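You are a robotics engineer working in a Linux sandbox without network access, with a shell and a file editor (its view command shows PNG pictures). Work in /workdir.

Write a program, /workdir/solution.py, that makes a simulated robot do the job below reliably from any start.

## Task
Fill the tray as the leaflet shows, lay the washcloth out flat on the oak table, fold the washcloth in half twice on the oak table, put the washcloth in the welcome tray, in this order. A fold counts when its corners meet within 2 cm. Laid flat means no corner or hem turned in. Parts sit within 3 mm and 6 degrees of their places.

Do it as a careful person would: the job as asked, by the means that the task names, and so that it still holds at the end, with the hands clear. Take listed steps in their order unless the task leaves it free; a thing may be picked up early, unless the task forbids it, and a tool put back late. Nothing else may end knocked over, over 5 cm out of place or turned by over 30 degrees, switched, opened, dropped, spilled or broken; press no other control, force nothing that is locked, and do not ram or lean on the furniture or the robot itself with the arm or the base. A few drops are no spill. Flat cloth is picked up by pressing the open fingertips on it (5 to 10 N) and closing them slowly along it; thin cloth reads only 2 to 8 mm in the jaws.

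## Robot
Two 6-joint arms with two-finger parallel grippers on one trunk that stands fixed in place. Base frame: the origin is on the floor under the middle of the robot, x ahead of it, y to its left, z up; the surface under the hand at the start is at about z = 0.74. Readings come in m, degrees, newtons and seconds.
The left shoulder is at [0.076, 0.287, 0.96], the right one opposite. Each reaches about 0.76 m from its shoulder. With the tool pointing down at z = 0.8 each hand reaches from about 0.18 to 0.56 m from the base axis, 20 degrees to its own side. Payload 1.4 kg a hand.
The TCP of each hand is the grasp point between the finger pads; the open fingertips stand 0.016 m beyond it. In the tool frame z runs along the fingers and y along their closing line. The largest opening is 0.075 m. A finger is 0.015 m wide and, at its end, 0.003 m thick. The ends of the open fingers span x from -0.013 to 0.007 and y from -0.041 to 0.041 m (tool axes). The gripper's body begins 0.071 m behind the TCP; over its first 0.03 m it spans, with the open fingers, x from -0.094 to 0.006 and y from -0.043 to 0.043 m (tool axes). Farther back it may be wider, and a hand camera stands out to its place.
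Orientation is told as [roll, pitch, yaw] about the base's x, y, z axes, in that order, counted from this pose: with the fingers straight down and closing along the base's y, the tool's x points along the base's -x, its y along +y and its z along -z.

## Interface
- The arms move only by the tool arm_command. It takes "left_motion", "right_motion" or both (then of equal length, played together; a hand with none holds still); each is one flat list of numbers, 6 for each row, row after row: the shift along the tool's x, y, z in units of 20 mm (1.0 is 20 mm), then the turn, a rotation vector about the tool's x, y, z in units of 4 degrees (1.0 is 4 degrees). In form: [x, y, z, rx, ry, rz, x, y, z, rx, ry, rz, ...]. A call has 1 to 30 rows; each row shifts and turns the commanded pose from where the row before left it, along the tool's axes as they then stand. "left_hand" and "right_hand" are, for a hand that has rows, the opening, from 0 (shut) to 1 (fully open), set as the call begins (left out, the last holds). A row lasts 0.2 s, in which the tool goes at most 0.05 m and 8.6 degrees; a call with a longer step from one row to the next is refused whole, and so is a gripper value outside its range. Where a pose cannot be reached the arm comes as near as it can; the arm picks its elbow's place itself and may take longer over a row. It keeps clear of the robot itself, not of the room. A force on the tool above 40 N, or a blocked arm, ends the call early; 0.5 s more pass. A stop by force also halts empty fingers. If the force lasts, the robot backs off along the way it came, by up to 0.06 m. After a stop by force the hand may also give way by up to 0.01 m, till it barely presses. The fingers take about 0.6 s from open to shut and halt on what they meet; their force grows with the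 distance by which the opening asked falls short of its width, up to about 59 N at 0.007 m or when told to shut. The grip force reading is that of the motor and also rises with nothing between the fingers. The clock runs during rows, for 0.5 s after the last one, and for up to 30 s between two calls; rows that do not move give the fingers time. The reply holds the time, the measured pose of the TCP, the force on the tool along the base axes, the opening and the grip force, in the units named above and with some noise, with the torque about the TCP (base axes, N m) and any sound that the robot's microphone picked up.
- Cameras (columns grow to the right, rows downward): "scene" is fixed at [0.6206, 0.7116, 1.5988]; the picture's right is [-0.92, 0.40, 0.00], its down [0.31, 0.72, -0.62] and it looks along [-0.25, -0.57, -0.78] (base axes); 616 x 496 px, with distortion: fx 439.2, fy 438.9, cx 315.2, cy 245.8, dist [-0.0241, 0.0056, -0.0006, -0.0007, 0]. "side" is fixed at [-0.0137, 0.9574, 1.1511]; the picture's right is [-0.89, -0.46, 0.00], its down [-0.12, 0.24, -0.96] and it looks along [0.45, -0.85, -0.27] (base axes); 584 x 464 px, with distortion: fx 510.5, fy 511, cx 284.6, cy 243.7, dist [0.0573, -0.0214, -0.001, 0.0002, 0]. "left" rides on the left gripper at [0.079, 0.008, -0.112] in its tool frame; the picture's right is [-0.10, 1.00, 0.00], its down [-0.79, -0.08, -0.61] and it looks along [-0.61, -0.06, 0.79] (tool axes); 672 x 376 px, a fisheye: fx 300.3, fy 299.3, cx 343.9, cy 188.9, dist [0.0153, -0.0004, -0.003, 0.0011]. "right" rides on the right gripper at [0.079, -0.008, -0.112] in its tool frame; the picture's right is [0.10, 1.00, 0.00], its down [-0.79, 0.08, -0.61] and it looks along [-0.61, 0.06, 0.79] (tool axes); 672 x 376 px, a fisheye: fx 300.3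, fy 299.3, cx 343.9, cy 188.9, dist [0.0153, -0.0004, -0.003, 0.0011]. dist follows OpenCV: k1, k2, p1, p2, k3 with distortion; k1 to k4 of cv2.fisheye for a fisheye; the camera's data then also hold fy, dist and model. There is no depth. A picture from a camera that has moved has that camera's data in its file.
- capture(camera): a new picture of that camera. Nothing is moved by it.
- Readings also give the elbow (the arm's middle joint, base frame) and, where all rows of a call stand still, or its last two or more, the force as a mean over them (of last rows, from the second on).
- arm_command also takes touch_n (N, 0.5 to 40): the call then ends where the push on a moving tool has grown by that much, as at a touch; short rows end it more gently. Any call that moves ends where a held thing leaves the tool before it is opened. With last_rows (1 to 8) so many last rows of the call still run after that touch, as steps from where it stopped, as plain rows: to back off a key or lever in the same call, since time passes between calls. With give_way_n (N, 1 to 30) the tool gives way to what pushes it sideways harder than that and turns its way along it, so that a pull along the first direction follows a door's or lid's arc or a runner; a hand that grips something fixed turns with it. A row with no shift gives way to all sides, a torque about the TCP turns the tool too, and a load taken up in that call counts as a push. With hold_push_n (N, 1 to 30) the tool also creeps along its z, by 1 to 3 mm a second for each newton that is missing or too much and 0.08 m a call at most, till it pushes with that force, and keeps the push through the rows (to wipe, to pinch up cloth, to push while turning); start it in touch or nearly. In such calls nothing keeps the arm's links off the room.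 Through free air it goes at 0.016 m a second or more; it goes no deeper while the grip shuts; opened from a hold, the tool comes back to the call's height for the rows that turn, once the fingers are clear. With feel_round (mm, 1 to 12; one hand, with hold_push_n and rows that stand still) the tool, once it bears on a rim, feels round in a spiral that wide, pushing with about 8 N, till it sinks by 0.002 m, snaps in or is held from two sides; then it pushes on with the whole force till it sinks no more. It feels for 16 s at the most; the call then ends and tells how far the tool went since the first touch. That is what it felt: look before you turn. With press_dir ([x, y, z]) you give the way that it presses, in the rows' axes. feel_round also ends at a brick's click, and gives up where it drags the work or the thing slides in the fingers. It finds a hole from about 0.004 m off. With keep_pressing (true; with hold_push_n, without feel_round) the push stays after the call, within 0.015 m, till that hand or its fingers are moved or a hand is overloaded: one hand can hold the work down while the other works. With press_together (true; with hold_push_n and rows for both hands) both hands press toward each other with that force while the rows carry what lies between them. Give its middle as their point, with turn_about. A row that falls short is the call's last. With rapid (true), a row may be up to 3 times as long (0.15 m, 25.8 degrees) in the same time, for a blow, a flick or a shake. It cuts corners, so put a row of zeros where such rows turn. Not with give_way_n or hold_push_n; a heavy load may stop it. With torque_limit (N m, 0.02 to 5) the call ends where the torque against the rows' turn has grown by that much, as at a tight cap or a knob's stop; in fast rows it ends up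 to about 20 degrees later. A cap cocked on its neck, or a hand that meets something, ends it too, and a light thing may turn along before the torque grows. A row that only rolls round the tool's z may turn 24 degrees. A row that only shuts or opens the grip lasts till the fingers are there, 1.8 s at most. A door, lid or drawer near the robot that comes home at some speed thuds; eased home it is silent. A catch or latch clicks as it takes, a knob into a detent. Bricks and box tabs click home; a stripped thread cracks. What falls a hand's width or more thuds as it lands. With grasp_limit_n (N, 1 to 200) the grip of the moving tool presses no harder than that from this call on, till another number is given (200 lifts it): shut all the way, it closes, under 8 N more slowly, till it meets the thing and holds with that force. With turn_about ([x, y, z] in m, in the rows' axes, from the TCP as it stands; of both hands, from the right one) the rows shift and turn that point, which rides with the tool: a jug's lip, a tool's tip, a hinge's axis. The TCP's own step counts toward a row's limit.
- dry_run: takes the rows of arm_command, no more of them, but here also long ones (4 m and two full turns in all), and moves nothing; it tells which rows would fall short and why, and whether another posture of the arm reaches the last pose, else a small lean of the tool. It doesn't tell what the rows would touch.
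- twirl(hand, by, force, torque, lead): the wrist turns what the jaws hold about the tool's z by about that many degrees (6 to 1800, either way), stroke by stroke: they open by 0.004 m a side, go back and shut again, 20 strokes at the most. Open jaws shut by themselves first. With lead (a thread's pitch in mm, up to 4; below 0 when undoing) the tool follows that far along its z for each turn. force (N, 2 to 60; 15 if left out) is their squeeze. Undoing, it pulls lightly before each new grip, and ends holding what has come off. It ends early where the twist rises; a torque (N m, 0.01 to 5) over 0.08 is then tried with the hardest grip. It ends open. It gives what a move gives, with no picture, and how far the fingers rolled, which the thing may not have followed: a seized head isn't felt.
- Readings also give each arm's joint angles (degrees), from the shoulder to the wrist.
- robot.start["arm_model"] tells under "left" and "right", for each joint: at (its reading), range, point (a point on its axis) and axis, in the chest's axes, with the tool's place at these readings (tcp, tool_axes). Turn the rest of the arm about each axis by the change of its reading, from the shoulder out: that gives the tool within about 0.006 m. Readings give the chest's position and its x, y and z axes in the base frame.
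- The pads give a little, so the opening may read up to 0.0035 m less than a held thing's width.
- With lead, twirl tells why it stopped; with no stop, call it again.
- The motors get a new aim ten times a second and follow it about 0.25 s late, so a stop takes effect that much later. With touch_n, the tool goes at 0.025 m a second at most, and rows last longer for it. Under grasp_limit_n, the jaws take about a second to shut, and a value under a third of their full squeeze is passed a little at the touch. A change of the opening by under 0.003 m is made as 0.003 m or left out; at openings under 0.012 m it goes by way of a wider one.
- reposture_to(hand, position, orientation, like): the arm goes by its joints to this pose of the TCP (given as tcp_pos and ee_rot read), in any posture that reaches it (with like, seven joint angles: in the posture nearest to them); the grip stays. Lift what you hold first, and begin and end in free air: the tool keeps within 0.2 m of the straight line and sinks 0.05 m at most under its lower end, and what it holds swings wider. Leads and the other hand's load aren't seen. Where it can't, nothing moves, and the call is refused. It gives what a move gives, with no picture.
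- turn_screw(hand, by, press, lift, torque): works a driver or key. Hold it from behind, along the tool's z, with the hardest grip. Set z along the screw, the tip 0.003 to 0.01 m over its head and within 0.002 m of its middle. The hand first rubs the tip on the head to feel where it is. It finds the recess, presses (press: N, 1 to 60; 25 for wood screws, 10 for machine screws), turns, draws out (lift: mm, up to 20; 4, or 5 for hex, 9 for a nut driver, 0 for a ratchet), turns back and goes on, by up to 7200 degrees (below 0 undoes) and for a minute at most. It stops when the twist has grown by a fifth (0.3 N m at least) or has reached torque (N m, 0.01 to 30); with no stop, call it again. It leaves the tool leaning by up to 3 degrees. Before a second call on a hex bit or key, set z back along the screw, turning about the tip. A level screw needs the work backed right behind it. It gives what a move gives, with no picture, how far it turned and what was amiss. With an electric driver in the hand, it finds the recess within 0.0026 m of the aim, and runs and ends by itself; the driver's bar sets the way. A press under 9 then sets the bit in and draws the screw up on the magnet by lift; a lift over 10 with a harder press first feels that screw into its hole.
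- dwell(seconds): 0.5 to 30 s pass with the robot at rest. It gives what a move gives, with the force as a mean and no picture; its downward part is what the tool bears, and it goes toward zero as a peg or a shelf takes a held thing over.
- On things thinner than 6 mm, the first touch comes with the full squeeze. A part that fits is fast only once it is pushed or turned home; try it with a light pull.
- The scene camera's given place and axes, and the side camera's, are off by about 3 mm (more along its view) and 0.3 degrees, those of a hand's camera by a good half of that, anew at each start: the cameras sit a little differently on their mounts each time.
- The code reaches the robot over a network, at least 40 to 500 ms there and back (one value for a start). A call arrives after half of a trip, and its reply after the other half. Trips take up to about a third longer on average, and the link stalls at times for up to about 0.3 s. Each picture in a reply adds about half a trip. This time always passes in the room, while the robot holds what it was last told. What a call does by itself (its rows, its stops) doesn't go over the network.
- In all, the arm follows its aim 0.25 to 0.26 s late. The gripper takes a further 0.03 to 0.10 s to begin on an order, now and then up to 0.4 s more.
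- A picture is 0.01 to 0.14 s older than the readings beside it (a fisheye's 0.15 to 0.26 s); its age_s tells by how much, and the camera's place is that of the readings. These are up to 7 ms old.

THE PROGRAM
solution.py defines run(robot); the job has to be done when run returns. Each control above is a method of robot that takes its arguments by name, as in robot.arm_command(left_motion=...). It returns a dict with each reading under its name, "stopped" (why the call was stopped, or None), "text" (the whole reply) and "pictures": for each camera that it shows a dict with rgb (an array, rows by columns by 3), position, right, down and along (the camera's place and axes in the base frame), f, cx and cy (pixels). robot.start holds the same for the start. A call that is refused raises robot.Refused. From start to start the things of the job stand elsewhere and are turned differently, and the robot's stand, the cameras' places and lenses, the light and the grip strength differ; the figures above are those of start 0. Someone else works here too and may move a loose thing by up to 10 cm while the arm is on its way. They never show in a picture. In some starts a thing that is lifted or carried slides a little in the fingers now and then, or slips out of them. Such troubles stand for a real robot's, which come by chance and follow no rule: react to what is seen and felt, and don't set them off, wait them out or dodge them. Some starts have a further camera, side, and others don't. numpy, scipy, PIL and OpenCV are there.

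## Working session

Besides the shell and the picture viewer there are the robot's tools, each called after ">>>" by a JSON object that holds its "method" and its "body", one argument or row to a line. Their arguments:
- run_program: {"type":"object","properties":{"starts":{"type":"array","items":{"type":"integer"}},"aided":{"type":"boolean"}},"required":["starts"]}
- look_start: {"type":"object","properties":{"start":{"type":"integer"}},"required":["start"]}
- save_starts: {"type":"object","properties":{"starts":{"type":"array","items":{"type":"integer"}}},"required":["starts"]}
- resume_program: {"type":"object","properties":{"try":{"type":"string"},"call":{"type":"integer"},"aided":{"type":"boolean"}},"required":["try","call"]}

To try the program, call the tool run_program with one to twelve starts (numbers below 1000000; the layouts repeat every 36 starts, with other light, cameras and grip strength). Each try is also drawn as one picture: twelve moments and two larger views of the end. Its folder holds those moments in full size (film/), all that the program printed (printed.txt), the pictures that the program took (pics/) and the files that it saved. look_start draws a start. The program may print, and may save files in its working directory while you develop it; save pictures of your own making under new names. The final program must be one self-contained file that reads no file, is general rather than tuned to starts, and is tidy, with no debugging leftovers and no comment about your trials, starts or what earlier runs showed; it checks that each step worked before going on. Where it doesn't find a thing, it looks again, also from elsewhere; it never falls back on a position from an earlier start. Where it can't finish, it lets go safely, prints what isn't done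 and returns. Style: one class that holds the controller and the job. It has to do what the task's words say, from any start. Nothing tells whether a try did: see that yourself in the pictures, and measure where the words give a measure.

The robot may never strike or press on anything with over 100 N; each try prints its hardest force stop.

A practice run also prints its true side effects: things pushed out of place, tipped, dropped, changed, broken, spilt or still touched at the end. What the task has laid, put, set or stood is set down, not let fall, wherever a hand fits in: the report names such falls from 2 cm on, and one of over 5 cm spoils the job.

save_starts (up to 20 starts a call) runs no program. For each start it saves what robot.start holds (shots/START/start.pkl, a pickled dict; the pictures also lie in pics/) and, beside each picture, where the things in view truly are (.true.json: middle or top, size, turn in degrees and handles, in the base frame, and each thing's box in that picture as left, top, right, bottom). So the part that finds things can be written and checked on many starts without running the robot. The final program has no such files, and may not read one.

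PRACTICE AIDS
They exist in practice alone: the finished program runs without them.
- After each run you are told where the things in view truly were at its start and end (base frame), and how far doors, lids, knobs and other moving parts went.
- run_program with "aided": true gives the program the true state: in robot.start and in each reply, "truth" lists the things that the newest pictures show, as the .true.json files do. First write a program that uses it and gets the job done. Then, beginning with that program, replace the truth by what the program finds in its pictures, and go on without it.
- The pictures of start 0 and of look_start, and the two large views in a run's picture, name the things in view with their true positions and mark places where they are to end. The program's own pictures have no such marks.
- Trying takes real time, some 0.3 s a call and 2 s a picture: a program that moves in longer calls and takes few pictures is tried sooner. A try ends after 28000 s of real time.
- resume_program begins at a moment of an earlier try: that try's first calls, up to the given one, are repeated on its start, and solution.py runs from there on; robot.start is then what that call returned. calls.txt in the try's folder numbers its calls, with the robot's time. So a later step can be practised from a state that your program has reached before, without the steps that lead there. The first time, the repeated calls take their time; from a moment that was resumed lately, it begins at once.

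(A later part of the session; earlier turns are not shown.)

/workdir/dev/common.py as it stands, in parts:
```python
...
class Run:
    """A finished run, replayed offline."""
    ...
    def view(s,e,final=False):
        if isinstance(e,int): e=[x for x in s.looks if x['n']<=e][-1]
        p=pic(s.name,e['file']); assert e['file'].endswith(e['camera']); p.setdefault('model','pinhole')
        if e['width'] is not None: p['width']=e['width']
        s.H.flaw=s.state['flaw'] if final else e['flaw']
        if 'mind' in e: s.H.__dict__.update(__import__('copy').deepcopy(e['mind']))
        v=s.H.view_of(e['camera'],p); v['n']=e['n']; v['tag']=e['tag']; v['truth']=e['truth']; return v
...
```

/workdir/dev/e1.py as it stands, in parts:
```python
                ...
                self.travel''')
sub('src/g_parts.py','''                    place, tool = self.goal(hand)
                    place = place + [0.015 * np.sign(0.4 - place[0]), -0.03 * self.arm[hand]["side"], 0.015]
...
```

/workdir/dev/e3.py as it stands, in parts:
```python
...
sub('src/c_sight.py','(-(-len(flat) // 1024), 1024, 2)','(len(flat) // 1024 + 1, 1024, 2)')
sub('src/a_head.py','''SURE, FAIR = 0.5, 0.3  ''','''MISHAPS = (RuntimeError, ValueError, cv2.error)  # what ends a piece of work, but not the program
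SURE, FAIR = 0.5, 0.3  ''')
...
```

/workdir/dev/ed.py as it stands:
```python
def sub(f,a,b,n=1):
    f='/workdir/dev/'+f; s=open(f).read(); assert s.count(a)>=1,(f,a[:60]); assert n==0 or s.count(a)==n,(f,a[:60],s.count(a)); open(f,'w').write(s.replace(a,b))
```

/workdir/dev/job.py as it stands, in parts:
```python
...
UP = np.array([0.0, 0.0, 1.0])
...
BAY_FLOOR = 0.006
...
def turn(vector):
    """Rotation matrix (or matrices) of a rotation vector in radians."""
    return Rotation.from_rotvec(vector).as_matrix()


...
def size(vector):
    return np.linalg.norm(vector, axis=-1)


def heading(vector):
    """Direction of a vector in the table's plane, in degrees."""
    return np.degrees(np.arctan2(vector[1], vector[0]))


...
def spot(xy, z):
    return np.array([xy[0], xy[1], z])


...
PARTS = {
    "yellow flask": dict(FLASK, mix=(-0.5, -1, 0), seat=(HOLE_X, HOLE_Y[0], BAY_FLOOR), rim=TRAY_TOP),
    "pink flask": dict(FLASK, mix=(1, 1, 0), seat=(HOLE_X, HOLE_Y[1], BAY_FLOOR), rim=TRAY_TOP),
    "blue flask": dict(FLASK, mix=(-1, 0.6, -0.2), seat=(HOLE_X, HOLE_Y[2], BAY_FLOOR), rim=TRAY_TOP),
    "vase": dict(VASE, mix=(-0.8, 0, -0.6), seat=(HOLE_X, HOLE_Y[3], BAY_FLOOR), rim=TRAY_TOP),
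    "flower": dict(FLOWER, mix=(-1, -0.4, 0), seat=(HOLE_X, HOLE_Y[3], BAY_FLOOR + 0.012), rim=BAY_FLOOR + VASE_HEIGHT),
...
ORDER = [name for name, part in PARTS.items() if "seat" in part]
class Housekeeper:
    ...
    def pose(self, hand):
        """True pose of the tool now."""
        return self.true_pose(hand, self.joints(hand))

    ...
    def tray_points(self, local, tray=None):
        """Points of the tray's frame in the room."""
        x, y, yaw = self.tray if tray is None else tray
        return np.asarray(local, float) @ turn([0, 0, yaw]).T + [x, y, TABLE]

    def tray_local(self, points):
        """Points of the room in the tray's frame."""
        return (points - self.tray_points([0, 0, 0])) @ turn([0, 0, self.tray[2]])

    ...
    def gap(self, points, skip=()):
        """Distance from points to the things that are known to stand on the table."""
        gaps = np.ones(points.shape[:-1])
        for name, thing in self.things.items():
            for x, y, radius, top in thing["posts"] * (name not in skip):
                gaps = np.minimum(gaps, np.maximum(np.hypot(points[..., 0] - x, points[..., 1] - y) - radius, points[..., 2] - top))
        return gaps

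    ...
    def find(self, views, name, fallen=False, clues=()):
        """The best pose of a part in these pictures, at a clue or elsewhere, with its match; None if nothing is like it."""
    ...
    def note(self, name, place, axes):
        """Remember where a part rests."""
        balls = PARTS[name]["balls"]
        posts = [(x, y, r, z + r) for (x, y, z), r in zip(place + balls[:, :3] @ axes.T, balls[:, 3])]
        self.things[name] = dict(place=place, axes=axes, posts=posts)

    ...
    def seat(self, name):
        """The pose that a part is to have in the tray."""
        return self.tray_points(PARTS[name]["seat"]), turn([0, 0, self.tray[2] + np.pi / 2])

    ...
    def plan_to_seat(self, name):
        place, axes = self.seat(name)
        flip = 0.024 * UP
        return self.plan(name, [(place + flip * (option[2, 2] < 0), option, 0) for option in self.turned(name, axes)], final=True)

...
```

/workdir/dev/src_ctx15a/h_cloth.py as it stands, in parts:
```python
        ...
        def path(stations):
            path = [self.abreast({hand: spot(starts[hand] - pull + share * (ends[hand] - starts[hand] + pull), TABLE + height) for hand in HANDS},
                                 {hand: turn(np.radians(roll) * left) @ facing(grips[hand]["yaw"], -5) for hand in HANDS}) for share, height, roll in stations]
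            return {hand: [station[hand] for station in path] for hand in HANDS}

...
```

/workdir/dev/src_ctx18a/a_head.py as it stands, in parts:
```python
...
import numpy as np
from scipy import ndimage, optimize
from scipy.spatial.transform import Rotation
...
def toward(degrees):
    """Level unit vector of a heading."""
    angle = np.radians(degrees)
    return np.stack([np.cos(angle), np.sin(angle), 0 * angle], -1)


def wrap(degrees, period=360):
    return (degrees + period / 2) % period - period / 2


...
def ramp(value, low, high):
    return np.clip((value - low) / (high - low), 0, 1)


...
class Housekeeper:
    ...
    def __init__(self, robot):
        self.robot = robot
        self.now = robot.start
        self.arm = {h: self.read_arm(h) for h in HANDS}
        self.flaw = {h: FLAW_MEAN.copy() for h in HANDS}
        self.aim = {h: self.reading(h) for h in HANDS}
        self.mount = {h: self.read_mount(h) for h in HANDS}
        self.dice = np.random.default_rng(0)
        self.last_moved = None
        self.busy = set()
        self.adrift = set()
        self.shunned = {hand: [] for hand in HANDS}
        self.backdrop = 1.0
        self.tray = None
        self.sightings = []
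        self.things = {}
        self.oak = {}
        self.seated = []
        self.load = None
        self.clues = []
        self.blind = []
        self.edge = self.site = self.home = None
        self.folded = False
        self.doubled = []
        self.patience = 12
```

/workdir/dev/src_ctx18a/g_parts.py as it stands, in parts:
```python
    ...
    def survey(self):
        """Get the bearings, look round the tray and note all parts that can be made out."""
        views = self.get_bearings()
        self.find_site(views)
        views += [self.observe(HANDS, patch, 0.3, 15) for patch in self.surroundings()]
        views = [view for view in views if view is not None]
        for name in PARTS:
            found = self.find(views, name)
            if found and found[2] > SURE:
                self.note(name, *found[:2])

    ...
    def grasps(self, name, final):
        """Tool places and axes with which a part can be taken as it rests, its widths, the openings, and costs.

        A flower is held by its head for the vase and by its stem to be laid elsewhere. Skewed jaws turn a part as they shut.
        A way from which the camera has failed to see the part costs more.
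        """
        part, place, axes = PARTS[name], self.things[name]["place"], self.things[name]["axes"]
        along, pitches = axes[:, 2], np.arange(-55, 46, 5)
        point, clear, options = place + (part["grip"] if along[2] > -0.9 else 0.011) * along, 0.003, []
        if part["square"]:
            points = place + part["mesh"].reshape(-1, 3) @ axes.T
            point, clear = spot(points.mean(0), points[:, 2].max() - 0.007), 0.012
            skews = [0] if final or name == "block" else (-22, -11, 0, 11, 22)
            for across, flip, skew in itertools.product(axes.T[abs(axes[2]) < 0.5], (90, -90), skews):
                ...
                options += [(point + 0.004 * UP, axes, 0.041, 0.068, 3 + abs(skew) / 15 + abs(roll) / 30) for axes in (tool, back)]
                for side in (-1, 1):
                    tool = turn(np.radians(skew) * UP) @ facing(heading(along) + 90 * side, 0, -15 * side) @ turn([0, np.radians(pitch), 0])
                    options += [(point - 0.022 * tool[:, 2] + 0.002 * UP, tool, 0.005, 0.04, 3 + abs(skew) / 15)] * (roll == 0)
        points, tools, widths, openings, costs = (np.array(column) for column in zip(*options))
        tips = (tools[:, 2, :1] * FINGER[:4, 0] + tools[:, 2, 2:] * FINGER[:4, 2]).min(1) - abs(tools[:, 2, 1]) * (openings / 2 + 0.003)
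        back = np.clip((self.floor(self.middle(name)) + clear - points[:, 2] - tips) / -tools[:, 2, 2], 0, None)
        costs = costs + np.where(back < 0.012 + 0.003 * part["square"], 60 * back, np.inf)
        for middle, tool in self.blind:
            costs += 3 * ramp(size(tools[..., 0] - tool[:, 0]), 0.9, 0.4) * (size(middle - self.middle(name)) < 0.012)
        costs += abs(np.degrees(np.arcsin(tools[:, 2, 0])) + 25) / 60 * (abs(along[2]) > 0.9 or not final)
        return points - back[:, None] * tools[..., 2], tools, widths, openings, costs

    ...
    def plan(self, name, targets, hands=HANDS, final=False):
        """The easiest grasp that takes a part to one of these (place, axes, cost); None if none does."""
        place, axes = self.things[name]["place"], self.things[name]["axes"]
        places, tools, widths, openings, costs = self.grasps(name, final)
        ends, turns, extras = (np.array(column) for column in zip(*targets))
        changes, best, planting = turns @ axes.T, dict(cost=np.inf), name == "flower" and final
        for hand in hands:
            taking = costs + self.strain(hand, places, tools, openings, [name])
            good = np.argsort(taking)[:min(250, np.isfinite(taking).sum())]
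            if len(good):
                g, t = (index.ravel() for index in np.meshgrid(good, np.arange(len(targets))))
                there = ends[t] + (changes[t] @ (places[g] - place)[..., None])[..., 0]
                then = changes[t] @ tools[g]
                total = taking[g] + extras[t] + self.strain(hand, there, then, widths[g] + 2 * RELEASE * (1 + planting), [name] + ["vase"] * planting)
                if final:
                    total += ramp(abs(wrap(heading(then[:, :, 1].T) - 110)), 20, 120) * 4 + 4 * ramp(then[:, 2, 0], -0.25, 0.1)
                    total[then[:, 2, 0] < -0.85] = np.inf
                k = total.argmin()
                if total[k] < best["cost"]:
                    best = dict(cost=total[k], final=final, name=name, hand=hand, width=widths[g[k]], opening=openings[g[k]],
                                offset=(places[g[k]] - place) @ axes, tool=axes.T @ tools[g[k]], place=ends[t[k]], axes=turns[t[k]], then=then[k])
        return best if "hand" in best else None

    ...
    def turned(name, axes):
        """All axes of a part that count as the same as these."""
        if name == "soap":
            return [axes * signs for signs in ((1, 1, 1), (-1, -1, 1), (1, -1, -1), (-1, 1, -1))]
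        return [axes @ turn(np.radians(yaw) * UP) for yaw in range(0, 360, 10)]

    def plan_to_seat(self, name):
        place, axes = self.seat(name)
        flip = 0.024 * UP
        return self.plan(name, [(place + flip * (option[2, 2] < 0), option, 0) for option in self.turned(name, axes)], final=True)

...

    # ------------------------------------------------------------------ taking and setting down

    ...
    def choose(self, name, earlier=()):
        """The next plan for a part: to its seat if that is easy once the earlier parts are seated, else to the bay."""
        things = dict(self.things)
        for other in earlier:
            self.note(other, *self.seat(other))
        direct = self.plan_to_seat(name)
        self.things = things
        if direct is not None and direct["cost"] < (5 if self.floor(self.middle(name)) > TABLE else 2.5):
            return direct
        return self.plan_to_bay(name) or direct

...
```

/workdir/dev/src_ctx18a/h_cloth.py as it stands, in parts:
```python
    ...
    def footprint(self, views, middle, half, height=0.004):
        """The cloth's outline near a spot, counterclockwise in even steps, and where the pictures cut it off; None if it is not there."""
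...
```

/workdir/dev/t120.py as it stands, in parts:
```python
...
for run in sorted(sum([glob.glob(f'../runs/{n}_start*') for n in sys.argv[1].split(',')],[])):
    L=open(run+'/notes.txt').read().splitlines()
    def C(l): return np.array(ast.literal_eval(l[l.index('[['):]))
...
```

```bash
cd /workdir/dev; cat > t133.py <<'E'
from common import *
import job as jb, sys, time
for pre in sys.argv[1].split(','):
  for d in sorted(glob.glob(f'/workdir/runs/{pre}_start*')):
    R=Run(os.path.basename(d)); H=R.H
    n0=int(open(d+'/notes.txt').readline()[1:].split()[0])
    es=[e for e in R.looks if e['n']<=n0]
    vs=[R.view(e,True) for e in es]
    H.things={}; H.seated=[]
    f=H.find(vs,'vase')
    # false positives: hide the true candidate
    real=H.candidates
    H.candidates=lambda views,name,count=3: [c for c in real(views,name,9) if jb.size((c-f[0])[:2])>0.05]
    g=H.find(vs,'vase',True)
    print(d[-12:],'found',f[0],'%.2f'%f[2],'| other',g[0],'%.2f'%g[2],flush=True)
E
timeout 560 python3 t133.py 073 
```

```text
073_start361 found [ 0.623 -0.402  0.74 ] 0.92 | other [0.723 0.    0.755] 0.26
073_start364 found [ 0.613 -0.023  0.741] 0.81 | other [0.172 0.129 0.754] 0.33
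073_start365 found [ 0.576 -0.426  0.74 ] 0.62 | other [ 0.313 -0.409  0.753] 0.32
073_start366 found [ 0.635 -0.347  0.739] 0.89 | other [0.715 0.056 0.755] 0.31
073_start367 found [ 0.455 -0.085  0.74 ] 0.89 | other [0.161 0.133 0.755] 0.32
073_start369 found [ 0.389 -0.08   0.74 ] 0.80 | other [ 0.355 -0.401  0.755] 0.31Traceback (most recent call last):
  File "/workdir/dev/t133.py", line 6, in <module>
    n0=int(open(d+'/notes.txt').readline()[1:].split()[0])
           ~~~~~~~~~~~~~~~~~~~~~~~~~~~~~~~~~~~~~~~~~~~^^^
IndexError: list index out of range
```

```bash
cd /workdir/dev; sed -i "s|    n0=int|    if not os.path.getsize(d+'/notes.txt') or not open(d+'/notes.txt').readline().strip(): continue\n    n0=int|" t133.py; (timeout 560 python3 t133.py 065 > /tmp/o1.txt 2>&1 &) ; sed -i 's/start\*/start{sys.argv[2] if len(sys.argv)>2 else ""}*/' t133.py; sleep 1; timeout 500 python3 t133.py 073 '3[789][0345]' ; timeout 100 python3 t133.py 073 392;  sleep 60; cat /tmp/o1.txt
```

```text
073_start373 found [ 0.375 -0.061  0.74 ] 0.74 | other [ 0.174 -0.134  0.755] 0.23
073_start374 found [0.484 0.242 0.738] 0.84 | other [0.167 0.122 0.74 ] 0.23
073_start375 found [0.517 0.014 0.739] 0.83 | other [ 0.175 -0.089  0.755] 0.34
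073_start380 found [0.532 0.041 0.739] 0.89 | other [0.193 0.108 0.755] 0.30
073_start392 found [0.476 0.171 0.74 ] 0.78 | other [0.454 0.089 0.755] 0.32
/065_start10 found [0.498 0.078 0.74 ] 0.76 | other [ 0.679 -0.02   0.753] 0.31
/065_start11 found [0.551 0.098 0.74 ] 0.90 | other [0.677 0.057 0.756] 0.33
/065_start18 found [0.486 0.086 0.739] 0.82 | other [ 0.641 -0.415  0.755] 0.35
s/065_start2 found [ 0.505 -0.155  0.738] 0.92 | other [ 0.313 -0.485  0.741] 0.32
/065_start21 found [ 0.606 -0.092  0.739] 0.89 | other [0.694 0.143 0.755] 0.33
/065_start23 found [ 0.626 -0.403  0.74 ] 0.82 | other [ 0.712 -0.034  0.755] 0.24
/065_start25 found [ 0.606 -0.135  0.74 ] 0.85 | other [ 0.555 -0.057  0.753] 0.32
/065_start29 found [ 0.634 -0.062  0.741] 0.84 | other [0.206 0.157 0.788] 0.35
s/065_start3 found [ 0.591 -0.148  0.738] 0.89 | other [0.191 0.241 0.755] 0.35
/065_start30 found [ 0.556 -0.01   0.74 ] 0.84 | other [0.729 0.049 0.755] 0.33
/065_start34 found [ 0.649 -0.311  0.74 ] 0.89 | other [ 0.709 -0.008  0.755] 0.33
s/065_start8 found [ 0.565 -0.327  0.74 ] 0.89 | other [0.151 0.037 0.755] 0.36
```

```bash
cd /workdir/dev; cat > t134.py <<'E'
from common import *
import job as jb, sys, time, itertools
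from job import *
R=Run(sys.argv[1]); H=R.H; v=R.view(int(sys.argv[2])); name=sys.argv[3]
print('tray',H.tray, {k:t['place'] for k,t in H.things.items()})
now=H.things[name]['axes']; print('heading',heading(now[:,2]), H.tray_local(H.middle(name)))
for o in ORDER[:ORDER.index(name)]: H.note(o,*H.seat(o))
part=PARTS[name]
local = np.concatenate([part["mesh"].reshape(-1, 3)] + [part["crown"]] * (name == "flower"))
ax=0 if part['square'] else 2
now=turn(-np.radians(heading(now[:,ax]))*UP)@now
t=time.time()
print(' '*22,' '.join('%4d'%y for y in range(-180,180,15)))
for x,y in itertools.product((-0.09,-0.045),(-0.045,0.045,-0.155)):
    middle=H.tray_points([x,y,BAY_FLOOR*(y>-.1)]); row=[]
    for yaw in range(-180,180,15):
        axes=turn(np.radians(yaw)*UP)@now; pts=local@axes.T
        H.note(name,middle-spot((pts.max(0)+pts.min(0))/2,pts[:,2].min()),axes)
        p=H.plan_to_seat(name); row.append('   .' if p is None else '%3.1f%s'%(min(p['cost'],9.9),p['hand'][0]))
    print('%6.3f %6.3f out %4d'%(x,y,heading(middle-H.arm['right']['base'])),' '.join(row))
print(time.time()-t)
E
python3 t134.py 073_start374 502 flower; python3 t134.py 073_start373 64 flower
```

```text
tray [ 0.38  -0.122  0.005] {'block': array([0.574, 0.107, 0.74 ]), 'soap': array([ 0.338, -0.17 ,  0.746]), 'yellow flask': array([ 0.502, -0.051,  0.746]), 'pink flask': array([ 0.502, -0.098,  0.746]), 'blue flask': array([ 0.502, -0.145,  0.746]), 'vase': array([ 0.502, -0.192,  0.746]), 'flower': array([ 0.318, -0.108,  0.748])}
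heading 134.15609994232972 [-0.082  0.035  0.016]
                       -180 -165 -150 -135 -120 -105  -90  -75  -60  -45  -30  -15    0   15   30   45   60   75   90  105  120  135  150  165
-0.090 -0.045 out   29    .    .    .    .    . 2.8r    . 3.2r    .    .    . 2.4r 2.4r 4.2r    .    .    .    .    . 3.7r    .    .    .    .
-0.090  0.045 out   44    .    .    .    .    .    .    . 2.5r 1.6r 2.3r 2.2r 1.3r 2.1r 2.5r 2.6r 2.7r 2.6r 2.5r 2.0r 1.3r    .    .    .    .
-0.090 -0.155 out    5    .    .    .    .    . 1.3r 1.2r 1.1r 1.0r 0.9r 1.0r 1.1r 1.1r 1.1r 2.4r 2.7r 2.6r 2.8r 2.8r 2.2r    .    .    .    .
-0.045 -0.045 out   25    .    .    .    .    . 1.7r 2.1r 2.8r 1.5r 1.5r 2.8r    . 4.1r 3.4r 3.1r 2.9r 2.3r 1.5r 1.2r 1.7r 1.4r 2.9r    .    .
-0.045  0.045 out   39    .    .    . 4.9l    .    . 2.0r 2.8r    . 2.0r 2.4r 3.6r 4.6r    . 3.9l 3.4l 3.4l 2.9r 2.5r 1.4r 1.2r 2.9r    .    .
-0.045 -0.155 out    4    .    .    .    . 1.4r 1.3r 1.2r 1.1r 1.0r 1.2r 1.4r 1.9r 2.0r 1.9r 1.9r 2.1r 2.8r 2.8r 2.1r 2.9r 3.1r 2.9r    .    .
2.4643380641937256
tray [ 0.386 -0.223  0.002] {'yellow flask': array([ 0.591, -0.165,  0.741]), 'pink flask': array([ 0.429, -0.386,  0.741]), 'blue flask': array([ 0.34 , -0.365,  0.742]), 'vase': array([ 0.375, -0.061,  0.74 ]), 'soap': array([ 0.633, -0.391,  0.74 ]), 'block': array([0.577, 0.005, 0.738]), 'flower': array([ 0.291, -0.237,  0.75 ])}
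heading -84.11692652710187 [-0.092 -0.043  0.018]
                       -180 -165 -150 -135 -120 -105  -90  -75  -60  -45  -30  -15    0   15   30   45   60   75   90  105  120  135  150  165
-0.090 -0.045 out    7    .    .    .    .    . 1.4r 1.3r 1.3r 1.1r 1.2r 1.1r 1.2r 1.2r 1.2r 1.2r 1.1r 1.2r 1.2r 1.3r 1.4r    .    .    .    .
-0.090  0.045 out   27    .    .    .    .    . 1.6r 1.5r 1.4r 1.4r 1.3r 1.2r 1.3r 1.4r 1.6r 1.7r 1.5r 1.3r 1.2r 1.1r 1.3r    .    .    .    .
-0.090 -0.155 out  -18    .    .    .    . 1.4r 1.3r 1.1r 1.1r 1.1r 1.2r 1.3r 1.3r 1.3r 1.3r 2.0r 1.4r 1.4r 2.1r 1.6r 2.2r    .    .    .    .
-0.045 -0.045 out    6    .    .    . 3.7r 1.5r 1.5r 1.4r 1.3r 1.1r 1.3r 2.1r 2.9r 3.9r 3.5r 2.2r 1.4r 1.2r 1.3r 1.3r 1.4r 1.5r 2.4r    .    .
-0.045  0.045 out   23    .    .    .    .    . 1.6r 1.5r 1.4r 1.4r 1.4r 2.3r 3.5r 3.9r 3.1r 2.6r 2.3r 2.0r 1.3r 1.2r 1.3r 1.4r 2.4r    .    .
-0.045 -0.155 out  -15    .    .    . 1.5r 1.4r 1.3r 1.2r 1.2r 1.3r 1.8r 2.1r 2.2r 2.1r 2.0r 2.0r 1.4r 1.4r 2.2r 1.5r 2.2r 2.3r    .    .    .
2.47672963142395
```

```bash
cd /workdir/dev; python3 - <<'E'
from ed import sub
s=open('src/g_parts.py').read()
a=s.index('    def plan_to_seat(self, name):'); b=s.index('    # ------------------------------------------------------------------ taking and setting down')
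new='''    def plan_to_seat(self, name, earlier, pose=None):
        """A plan that seats a part once the earlier ones are seated, from where it rests or from another pose."""
        things = dict(self.things)
        for other in earlier:
            self.note(other, *self.seat(other))
        if pose is not None:
            self.note(name, *pose)
        place, axes = self.seat(name)
        plan = self.plan(name, [(place + 0.024 * UP * (option[2, 2] < 0), option, 0) for option in self.turned(name, axes)], final=True)
        self.things = things
        return plan

    def plan_to_bay(self, name, earlier):
        """A plan that lays a part in the tray's bay, as near as can be to the way in which it is best taken for its seat."""
        part, now = PARTS[name], self.things[name]["axes"]
        local = np.concatenate([part["mesh"].reshape(-1, 3)] + [part["crown"]] * (name == "flower"))
        attitudes, long, targets, tried = [now] + [np.eye(3)] * int(name != "flower" and now[2, 2] < 0.9), 0 if part["square"] else 2, [], {}
        if now[2, 2] < -0.9 and not part["square"]:
            attitudes = [turn(np.radians(72 if name == "flower" else 90) * toward(way)) @ now for way in range(0, 360, 30)]

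        def laid(middle, axes):
            points = local @ axes.T
            return middle - spot((points.max(0) + points.min(0)) / 2, points[:, 2].min()), axes

        def dead_end(middle, axes):
            """From 0 to 1: how hard the part would be to seat from a pose."""
            key = (*middle, *np.round(6 * axes[:, long]), abs(axes[2, 2]) > 0.9)
            if key not in tried:
                onward = self.plan_to_seat(name, earlier, laid(middle, axes))
                tried[key] = 1.0 if onward is None else ramp(onward["cost"], 3, 5)
            return tried[key]

        for x, y in itertools.product((-0.09, -0.045), (-0.045, 0.045, -0.155)):
            middle = self.tray_points([x, y, BAY_FLOOR * (y > -0.1)])
            if self.gap(middle, [name]) < 0.045:
                continue
            out = heading(middle - self.arm["right"]["base"])
            for axes, yaw in itertools.product(attitudes, range(0, 360, 15)):
                before, axes, after = (turn(np.radians(yaw + off) * UP) @ axes for off in (-15, 0, 15))
                cost = abs(wrap(heading(axes[:, long]) - out - 90, 180)) / 15 * (axes[2, long] < 0.9)
                cost += 3 * (axes[2, 2] < 0.9 and name != "flower") + 5 * size(middle[:2] - self.arm["right"]["base"][:2]) + 3 * (y < -0.1)
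                targets.append((*laid(middle, axes), cost, 5 * dead_end(middle, axes) + 2 * dead_end(middle, before) + 2 * dead_end(middle, after)))
        plan = self.plan(name, [(place, axes, cost + snag) for place, axes, cost, snag in targets]) if targets else None
        return plan and dict(plan, cost=plan["cost"] - targets[plan["target"]][3])

'''
open('src/g_parts.py','w').write(s[:a]+new+s[b:])
sub('src/g_parts.py','''        things = dict(self.things)
        for other in earlier:
            self.note(other, *self.seat(other))
        direct = self.plan_to_seat(name)
        self.things = things
''','''        direct = self.plan_to_seat(name, earlier)
''')
sub('src/g_parts.py','self.plan_to_bay(name) or direct','self.plan_to_bay(name, earlier) or direct')
sub('src/g_parts.py','''                    best = dict(cost=total[k], final=final, name=name, hand=hand, width=widths[g[k]], opening=openings[g[k]],
''','''                    best = dict(cost=total[k], final=final, name=name, hand=hand, width=widths[g[k]], opening=openings[g[k]], target=t[k],
''')
sub('src/g_parts.py','''        for middle, tool in self.blind:
''','''        if self.cloth is not None:
            pads = points + np.array([-0.5, 0.5])[:, None, None] * openings[:, None] * tools[..., 1]
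            costs += 3 * ramp(spatial.cKDTree(self.cloth[:, :2]).query(pads[..., :2])[0].min(0), 0.02, 0.008)
        for middle, tool in self.blind:
''')
sub('src/g_parts.py','''        A way from which the camera has failed to see the part costs more.
''','''        It costs more where a finger would come down by the washcloth, or where the camera has failed to see the part.
''')
sub('src/g_parts.py','''        views = [view for view in views if view is not None]
        for name in PARTS:
''','''        views = [view for view in views if view is not None]
        self.cloth = self.footprint(views, self.site, 0.55, 0.01)[0]
        for name in PARTS:
''')
sub('src/a_head.py','from scipy import ndimage, optimize','from scipy import ndimage, optimize, spatial')
sub('src/a_head.py','self.edge = self.site = self.home = None','self.edge = self.site = self.home = self.cloth = None')
E
grep -n "plan_to_seat\|plan_to_bay\|self.cloth\b" src/*.py devtools.py exp/*.py; sed -n 250,610p src/h_cloth.py
```

```text
src/a_head.py:174:        self.edge = self.site = self.home = self.cloth = None
src/g_parts.py:26:        self.cloth = self.footprint(views, self.site, 0.55, 0.01)[0]
src/g_parts.py:146:        if self.cloth is not None:
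src/g_parts.py:148:            costs += 3 * ramp(spatial.cKDTree(self.cloth[:, :2]).query(pads[..., :2])[0].min(0), 0.02, 0.008)
src/g_parts.py:203:    def plan_to_seat(self, name, earlier, pose=None):
src/g_parts.py:215:    def plan_to_bay(self, name, earlier):
src/g_parts.py:231:                onward = self.plan_to_seat(name, earlier, laid(middle, axes))
src/g_parts.py:575:        direct = self.plan_to_seat(name, earlier)
src/g_parts.py:578:        return self.plan_to_bay(name, earlier) or direct
    def abandon_cloth(self):
        """After a mishap: lower whatever part of the cloth is still held onto its site, and let go."""
        holding = [hand for hand in HANDS if 0.001 < self.width(hand) < 0.02]
        for hand in HANDS:
            if hand not in holding:
                self.hold_still([hand], 1, 0.06)
                self.withdraw([hand])
        if holding:
            points, tools = ({hand: self.goal(hand)[k] for hand in holding} for k in (0, 1))
            middle = np.mean(list(points.values()), 0)
            shift = spot(np.clip(middle - self.site, -0.08, 0.08) + self.site - middle, 0) * (middle[2] > TABLE + 0.1)
            for share in (1, 0):
                ends = {hand: spot(point + shift, self.floor(point + shift) + 0.012 + share * (point[2] - TABLE - 0.02)) for hand, point in points.items()}
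                poses = self.abreast(ends, tools) if len(holding) == 2 else {hand: self.by_tips(hand, ends[hand], tools[hand]) for hand in holding}
                self.glide({hand: [pose] for hand, pose in poses.items()}, 0.02, stray=1)
            self.let_go(holding, 0.06)

    def lag(self, hand):
        """How far a hand's fingertips trail their command."""
        return self.fingertips(self.goal(hand)) - self.fingertips(self.pose(hand))

    def span(self, pose):
        """Distance between the two hands' fingertips, as they stand or as commanded."""
        return size(self.fingertips(pose("left")) - self.fingertips(pose("right")))

    # ------------------------------------------------------------------ laying the cloth out

    def plan_spread(self, one, two):
        """The easiest way to take a hem by its two corners and bring it square before the robot; None if there is none."""
        chord, plans = heading(two["point"] - one["point"]), []
        for hands, way in ((HANDS, -1), (HANDS[::-1], 1)):
            swing, options = wrap(90 * way - chord), {}
            if abs(swing) > 110:
                continue
            for hand, tip, diagonal in zip(hands, (one, two), (45, 135)):
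                options[hand] = self.pinches(hand, tip["point"] + 0.022 * toward(tip["inward"]), tip["inward"] + 90, 0.06, range(-60, 61, 15))
                out = heading(self.site + [way * 0.13, -0.125 * self.arm[hand]["side"], 0] - self.arm[hand]["base"])
                for option in options[hand]:
                    off = option["yaw"] + swing + wrap(chord + diagonal - tip["inward"]) - out
                    option.update(tip=tip, end=out + np.clip(off, -80, 80), cost=option["cost"] + max(abs(off) - 80, 0) / 15)
            grips = self.pair(options, 0.06)
            if grips and all(self.clearance(poses, 0.02) > 0.055 for poses in self.hem_path(grips, self.hoist(grips)[:3])):
                plans.append(dict(grips=grips, way=way, cost=sum(grip["cost"] for grip in grips.values()) + abs(swing) / 90 + 3 * (way > 0)))
        return min(plans, key=lambda plan: plan["cost"], default=None)

    def hem_path(self, grips, stations):
        """The poses in which both hands carry a hem through stations: its middle, the gap between its ends, and the share of its turn."""
        askew = wrap(heading(grips["left"]["point"] - grips["right"]["point"]) - 90)
        return [self.abreast({hand: middle - self.arm[hand]["side"] * gap / 2 * toward(90 + (1 - share) * askew) for hand in HANDS},
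                             {hand: facing(grip["yaw"] + share * (grip["end"] - grip["yaw"]), -10) for hand, grip in grips.items()})
                for middle, gap, share in stations]

    def hoist(self, grips):
        """The stations through which a hem goes from the table to where the cloth hangs free."""
        left, right = (spot(grips[hand]["point"], TABLE) for hand in HANDS)
        first, top, gap = (left + right) / 2, np.array([0.38, self.site[1], TABLE]), size(left - right)
        return [(first + share * (top - first) + height * UP, gap - share * max(gap - 0.22, 0), share)
                for share, height in ((0, 0.07), (0.3, 0.16), (0.65, 0.25), (1, 0.33))]

    def spread(self, grips, way, **_):
        """Lift the cloth by two corners, pull the hem between them straight, and lay the cloth out while drawing it along."""
        for hand, view in self.hover(grips, 0.06).items():
            grips[hand]["point"] = self.tip_again(view, grips[hand]["tip"])
        self.pinch(grips)
        stations = self.hoist(grips)
        self.haul(self.hem_path(grips, stations))
        top, gap, _ = stations[-1]
        while gap < 0.42 and self.span(self.goal) - self.span(self.pose) < 0.012:
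            gap += 0.02
            self.haul(self.hem_path(grips, [(top, gap, 1)]), 0.01, rest=1)
        gap = self.span(self.pose) + 0.003
        self.say("taut", gap)
        run = 0.357 if way < 0 else min(0.357, self.site[0] - 0.07)
        stations = [(self.site + [way * (0.124 - share * run), 0, height], gap, 1) for share, height in (
            (1, 0.31), (0.93, 0.275), (0.735, 0.215), (0.37, 0.115), (0.09, 0.04), (0, 0.008))]
        self.haul(self.hem_path(grips, stations[:1]), 0.02, rest=4)
        self.haul(self.hem_path(grips, stations[1:]))
        self.let_go(HANDS, 0.06)

    def smooth(self, corners, ends):
        """Stroke two corners of the open cloth outward, so that its hems straighten; False if the hands cannot."""
        outs = {hand: unit(corners[k] - corners.mean(0)) for hand, k in zip(HANDS, ends)}
        grips = self.pair({hand: self.pinches(hand, corners[k], 0, 0.012, range(-90, 90, 15)) for hand, k in zip(HANDS, ends)}, 0.012, 0.105)
        if grips:
            for hand, grip in grips.items():
                grip["point"] = grip["point"] - 0.024 * outs[hand]
            self.hover(grips, 0.012)
            tracks = {}
            for hand, (place, tool) in self.press(grips, 0.004, 4).items():
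                postures = self.joints_for(hand, place + np.outer((0.005, 0.01, 0.015, 0.02, 0.025, 0.025), outs[hand]), np.array([tool] * 6))
                tracks[hand] = np.array([self.bearing(hand, q, -4 * UP) for q in postures] + [postures[-1]])
            self.play(tracks)
            self.let_go(HANDS, 0.025)
            self.doubled = []
        return bool(grips)

    def drag(self, point, across, stations, height=0.004, opening=0.06):
        """Pinch the cloth with one hand and draw it through stations; False if no hand can."""
        grips = [grip for hand in HANDS for grip in self.pinches(hand, point, across, opening, range(-75, 76, 15))[:1]]
        if grips:
            grip = min(grips, key=lambda grip: grip["cost"] + 8 * size((np.array(stations) - self.arm[grip["hand"]]["base"])[:, :2]).max())
            hand = grip["hand"]
            self.hover({hand: grip}, opening)
            self.pinch({hand: grip}, height)
            self.haul([{hand: self.by_tips(hand, station, grip["tool"])} for station in stations])
            self.let_go([hand], 0.06)
        return bool(grips)

    def nudge(self, outline, shift, ranks):
        """Draw the cloth along the table by a part of its outline that ranks first."""
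        for k in np.argsort(ranks)[:120:10]:
            point = outline[k] + 0.03 * unit(outline.mean(0) - outline[k])
            if self.drag(point, heading(shift), [spot(point + share * shift, self.floor(point + share * shift) + rise)
                                                 for share, rise in ((0, 0.03), (0.3, 0.025), (0.7, 0.02), (1, 0.012))]):
                return

    def uncover(self, name):
        """Draw the cloth off a part that was last seen at its edge, or aside if a part is nowhere to be seen."""
        if self.clues or name in self.things and self.tray_local(self.middle(name))[1] < TRAY_HALF[1]:
            return
        outline = self.see_cloth(self.patch(self.site, 0.17))
        if name in self.things:
            gaps = size(outline[:, None, :2] - np.array(self.things[name]["posts"])[:, :2]).min(1)
            self.say("uncover", name, gaps.min())
            if gaps.min() < 0.012:
                self.nudge(outline, 0.07 * unit(spot(outline.mean(0) - self.middle(name), 0)), abs(gaps - 0.035))
        else:
            shift = spot(self.site + [0, 0.06 * np.sign(self.site[1] - outline[:, 1].mean()), 0] - outline.mean(0), 0)
            self.say("uncover", name, shift)
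            self.nudge(outline, shift, -outline @ shift)

    def tumble(self, outline):
        """Lift the cloth by a corner, so that it hangs open, and lay it down with its lowest corner on the right.

        Where layers lie on each other, a narrow pinch well inside a square corner takes the top one alone.
        The loose corners of a folded cloth are at its far left.
        """
        folded, tips = self.layers(outline, 0.04), self.tips(outline)
        layered = folded or 0.4 < enclosed(outline) / CLOTH ** 2 < 0.55
        ranks = [-tip["point"][:2].sum() if folded else abs(tip["angle"] - 90) / 300 if layered else tip["point"][1] for tip in tips]
        inset, *pinch = (0.052, 0.006, self.dice.uniform(0.034, 0.046)) if layered or self.doubled else (0.022, 0.002, 0.06)
        for k in np.argsort(ranks + self.dice.uniform(0, 0.05, len(tips))):
            point = tips[k]["point"] + inset * toward(tips[k]["inward"])
            top = self.site + [0, -0.09, 0.42]
            stations = [spot(point + share * (top - point), TABLE + height) for share, height in ((0, 0.06), (0.4, 0.2), (0.8, 0.34), (1, 0.42))]
            stations += [self.site + [0, y, height] for y, height in ((-0.02, 0.3), (0.08, 0.16), (0.16, 0.05), (0.18, 0.012))]
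            self.say("tumble", point)
            if self.drag(point, tips[k]["inward"] + 90, stations, *pinch):
                return

    def flatten(self):
        """Lay the cloth out flat at its site; returns its corners.

        It is spread by one hem after another for as long as that opens it further, and else tumbled.
        """
        last, best, idle, strokes = None, 0, 0, []
        for attempt in range(3 * self.patience):
            outline = self.see_cloth(self.patch(self.site, 0.17))
            (corners, fault), share = self.square(outline), enclosed(outline) / CLOTH ** 2
            self.report("seen", outline, fault)
            placed = fault < 0.06 and abs(heading(corners[3] - corners[0])) < 15 and self.near_grips(corners)
            if placed and fault < 0.012 + 0.001 * min(attempt, 8):
                return corners
            with self.attempt(self.abandon_cloth):
                if placed and strokes:
                    self.say("smooth", self.smooth(corners, strokes.pop(0)))
                    continue
                idle = 0 if share > best + 0.05 else idle + (last == "spread")
                best = max(best, share)
                hems = self.hems(outline)[:6]
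                plans = [(cost + self.dice.uniform(0, 0.2 + 0.6 * idle), self.plan_spread(one, two)) for cost, one, two in hems]
                _, plan = min(((cost + (0.4 if share > 0.87 else 0.1) * plan["cost"], plan) for cost, plan in plans if plan),
                              key=lambda pair: pair[0], default=(0, None))
                self.say("hems", " ".join(f"{c:.1f}/{p['cost'] if p else 99:.1f}" for c, p in plans))
                shift = self.site + [0.02, 0, 0] - spot((outline.min(0) + outline.max(0)) / 2, TABLE)
                stuck = idle > (0 if share < 0.55 else 3 if share < 0.87 else 6) or self.folded and self.layers(outline, 0.04)
                if last != "nudge" and not stuck and size(shift) > 0.03 and hems and not plans[0][1]:
                    last = "nudge"
                    self.say("nudge", shift)
                    self.nudge(outline, shift, -outline @ shift)
                elif plan and not stuck:
                    last, strokes = "spread", [(0, 1), (3, 2)]
                    self.say("spread", plan["way"], *[np.r_[g["tip"]["point"][:2] * 1000, g["yaw"], g["end"]].round() for g in plan["grips"].values()])
                    self.spread(**plan)
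                else:
                    last = "tumble"
                    self.tumble(outline)
                    best = 0
        raise RuntimeError("the washcloth does not lie flat")

    # ------------------------------------------------------------------ folding and stowing the cloth

    def near_grips(self, corners):
        """The pinches with which both hands take the near hem of the open cloth by its ends; None if they cannot."""
        left, options = unit(corners[0] - corners[1]), {}
        back = np.cross(UP, left)
        for hand, corner in zip(HANDS, corners):
            side = self.arm[hand]["side"]
            options[hand] = [grip for grip in self.pinches(hand, corner - 0.014 * back + 0.018 * side * left, heading(back), 0.033, (0, -15, 15))
                             if abs(grip["yaw"] - heading(left) + 90 - 90 * side) < 20]
        return self.pair(options, 0.033)

    def fold_over(self, corners):
        """Fold the flat cloth's near hem onto its far one, with a hand at each corner.

        The top layer is laid a little to the left, since it takes the inner way round the second fold.
        """
        ahead, left = unit(corners[2:].sum(0) - corners[:2].sum(0)), unit(corners[0] - corners[1])
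        near, far, out = dict(zip(HANDS, corners[:2])), dict(zip(HANDS, corners[:1:-1])), dict(zip(HANDS, (left, -left)))
        grips = self.near_grips(corners)
        for hand, view in self.hover(grips, 0.033).items():
            found = self.corner(view, near[hand], np.cross(UP, left), out[hand], 0.02)
            if found is None:
                raise RuntimeError("the washcloth's corner is not where it was")
            grips[hand]["point"] = grips[hand]["point"] + found - near[hand]
        self.pinch(grips, least=0.003)
        self.folded = True
        self.report("pinched")
        starts = {hand: grip["point"] for hand, grip in grips.items()}
        pull = np.clip(starts["left"][0] / 2 + starts["right"][0] / 2 - 0.24, 0, None) * ahead
        far = {hand: far[hand] - pull for hand in HANDS}
        flaps = {hand: 0.032 * ahead + 0.018 * out[hand] for hand in HANDS}
        ends, lags = {hand: far[hand] - flaps[hand] for hand in HANDS}, dict.fromkeys(HANDS, 0)

        def carry(stations, step):
            self.haul([self.abreast(
                {hand: spot(starts[hand] - pull + share * (ends[hand] - starts[hand] + pull), TABLE + height) + lags[hand] for hand in HANDS},
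                {hand: turn(np.radians(roll) * left) @ facing(grips[hand]["yaw"], -5) for hand in HANDS}) for share, height, roll in stations], step)

        carry(((0, 0.025, 0), (0.1, 0.05, 0), (0.3, 0.08, 7), (0.5, 0.088, 14), (0.7, 0.075, 25)), 0.02)
        for hand in HANDS:
            found = self.corner(self.look(hand), far[hand] - 0.01 * ahead, ahead, out[hand])
            self.spy.log[-1].update(found=found)
            if found is not None:
                far[hand], ends[hand] = found, found - flaps[hand]
        spare = size(ends["left"] - ends["right"]) - size(starts["left"] - starts["right"]) - 0.008
        ends = {hand: ends[hand] - spare / 2 * out[hand] + 0.007 * left for hand in HANDS}
        carry(((0.84, 0.05, 35), (0.93, 0.03, 35)), 0.015)
        pulling = (self.lag("left") - self.lag("right")) @ left / 2
        for hand in HANDS:
            view, point = self.look(hand), spot(far[hand] - 0.008 * out[hand], TABLE + 0.004)
            beyond = self.hem(view, point, ahead, 0.025), self.hem(view, point - CLOTH / 2 * ahead - 0.012 * out[hand] + 0.005 * UP, -ahead)
            self.say("bottom layer", hand, [b and round(b * 1000) for b in beyond])
            if None not in beyond:
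                ends[hand] = ends[hand] + np.clip(sum(beyond) / 2, -0.008, 0.008) * ahead
            lags[hand] = self.lag(hand) - pulling * out[hand]
        self.report("short")
        carry(((0.98, 0.026, 35), (1, 0.02, 35)), 0.01)
        self.report("over")
        self.let_go(HANDS, 0.05, 0.02 * ahead + 0.02 * UP)

    def fold_across(self, outline):
        """Fold the right end of the once folded cloth onto its left end, moving in line with the first fold.

        The outer finger is set just off the end, so that it scoops up both layers.
        """
        middle, ahead, left, _, length = self.box(outline)
        along = (outline - middle) @ left
        near = [outline[(abs(along - side * (length - 0.035)) < 0.02) & ((outline - middle) @ ahead < 0)].mean(0) for side in (1, -1)]
        left = unit(near[0] - near[1])
        hand, ahead = "left", np.cross(left, UP)
        line = spot(middle + ((near[0] - middle) @ ahead + 0.104) * ahead, TABLE + 0.004)
        grip = next((grip for grip in self.pinches(hand, line - (length - 0.019) * left, heading(left), 0.042) if abs(grip["yaw"]) < 90), None)
        if not grip:
            raise RuntimeError("the washcloth's end is out of reach")
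        beyond = self.hem(self.hover({hand: grip}, 0.042)[hand], line - length * left, -left, 0.02)
        if beyond is None:
            raise RuntimeError("the washcloth's end is not where it was")
        grip["point"] = grip["point"] - beyond * left
        start = self.pinch({hand: grip}, 0.003, 0.0046)[hand]
        self.report("pinched")
        hem = line + ((start - line) @ ahead - 0.002) * ahead + (length - 0.008) * left

        def carry(stations, step, lag=0):
            self.haul([{hand: self.by_tips(hand, spot(start + share * (hem - 0.029 * left - start), TABLE + height) + lag,
                                           turn(-np.radians(roll) * ahead) @ grip["tool"])} for share, height, roll in stations], step)

        carry(((0.1, 0.045, 0), (0.3, 0.085, 9), (0.5, 0.1, 18), (0.7, 0.085, 32), (0.84, 0.062, 45), (0.93, 0.036, 45)), 0.018)
        beyond = self.hem(self.look(hand), hem + 0.005 * ahead, left, 0.03)
        self.say("left hem", beyond, self.lag(hand) * 1000)
        hem = hem + (beyond or 0) * left
        carry(((0.99, 0.033, 45), (1, 0.025, 45)), 0.01, self.lag(hand))
        self.report("over")
        self.let_go([hand], 0.035, 0.02 * left + 0.02 * UP)

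    def layers(self, outline, leeway):
        """How many times a cloth with this outline is neatly folded: 2, 1, or else 0; corners that miss each other make it larger."""
        middle, ahead, left, _, length = self.box(outline)
        depth = max(np.ptp(outline[side * (outline - middle) @ left > length - 0.045] @ ahead) for side in (1, -1))
        if depth < 0.138 or enclosed(outline) < 1.7 * depth * length:
            return 0
        if 0.14 < 2 * length and max(depth, 2 * length) < 0.158 + leeway:
            return 2
        return int(0.285 < 2 * length < 0.318 + leeway and depth < 0.153 + leeway)

    def fold_twice(self):
        """Lay the cloth out flat and fold it twice, beginning anew where a fold goes wrong."""
        done = tries = 0
        for attempt in range(2 * self.patience):
            corners = None if done else self.flatten()
            with self.attempt(self.abandon_cloth):
                self.fold_across(outline) if done else self.fold_over(corners)
            outline = self.see_cloth(self.patch((0.45, self.site[1] + 0.07 * done), (0.1, 0.17 - 0.07 * done)), 0.008 + 0.004 * done)
            count = self.layers(outline, 0.0005 * max(attempt - 5, 0))
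            self.report(f"fold{done + 1}", outline, np.array(self.box(outline)[3:]) * 2000, count)
            if count == 2 and done:
                return
            tries = tries + 1 if done else 0
            done = int(count == 1 and tries < 3)
        raise RuntimeError("the washcloth is not folded")

    def draw_in(self, outline, thickness):
        """Take the folded cloth by its closed fold, all layers at this thickness, and draw it over the rim into the tray's bay.

        The hand leans back over the cloth on the way, which keeps the layers from sliding on each other.
        """
        middle, ahead, left, _, length = self.box(outline)
        point, frame = middle - (length - 0.043) * left + 0.012 * UP, turn([0, 0, self.tray[2]])
        bay = self.tray_points([BAY[0], 0, BAY_FLOOR])
        x, y, _ = (point - bay) @ frame
        stations = [(point + 0.012 * UP - 0.01 * left, 0, 10)] * int(y > 0.15) + [(bay + frame @ [share * x, run, rise], -swing * x, 40) for share, run, rise, swing in (
            (0.4, 0.24, 0.045, 180), (0.05, 0.19, 0.065, 100), (0, 0.13, 0.065, 20), (0, 0.05, 0.055, 0), (0, 0.01, 0.035, 0),
            (0, -0.02, 0.015, 0)) if run < max(y - 0.02, -0.01)]

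        def poses(grip):
            square = turn(np.radians(-heading(ahead)) * UP) @ grip["tool"]
            return [(station, frame @ turn(np.radians(yaw) * UP) @ turn([-np.radians(roll), 0, 0]) @ square) for station, yaw, roll in stations]

        grips = [grip for hand in HANDS for grip in self.pinches(hand, point, heading(left), JAW, (0, -15, 15)) if abs(grip["yaw"]) < 90]
        for grip in grips:
            station, tool = poses(grip)[-1]
            grip["cost"] += 6 * size(twist(self.by_tips(grip["hand"], station, tool)[1] @ tool.T)) + 8 * size((bay - self.arm[grip["hand"]]["base"])[:2])
        if not grips:
            raise RuntimeError("the washcloth's fold is out of reach")
        grip = min(grips, key=lambda grip: grip["cost"])
        hand = grip["hand"]
        beyond = self.hem(self.hover({hand: grip}, JAW)[hand], point - 0.043 * left, -left, 0.02)
        if beyond is None:
            raise RuntimeError("the washcloth's fold is not where it was")
        grip["point"] = point - beyond * left
        self.pinch({hand: grip}, 0.006, thickness)
        self.report("pinched", None, hand, np.degrees(np.arcsin(grip["tool"][2, 0])), x, y)
        self.haul([{hand: self.by_tips(hand, *pose)} for pose in poses(grip)], 0.015)
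        self.report("in", None, np.degrees(twist(self.pose(hand)[1] @ poses(grip)[-1][1].T)).round())
        self.let_go([hand], 0.06)

    def stow(self):
        """Put the folded cloth into the tray's bay."""
        about = self.patch((0.45, self.site[1] + 0.07), 0.1)
        for attempt in range(self.patience):
            self.refind_tray()
            outline = self.see_cloth(about, 0.018 if attempt else 0.012)
            beyond = (abs(self.tray_local(outline)[:, :2] - (BAY[0], 0)) - BAY[1:]).max()
            self.report("stowed" if attempt else "before", outline, np.array(self.box(outline)[3:]) * 2000, beyond, heading(self.box(outline)[1]))
            if beyond < 0.004 * attempt:
                return
            with self.attempt(self.abandon_cloth):
                self.draw_in(outline, 0.0125 - 0.0007 * attempt)
                about = self.patch(self.tray_points([BAY[0], 0, 0]), 0.11)
        raise RuntimeError("the washcloth is not in the tray")
```

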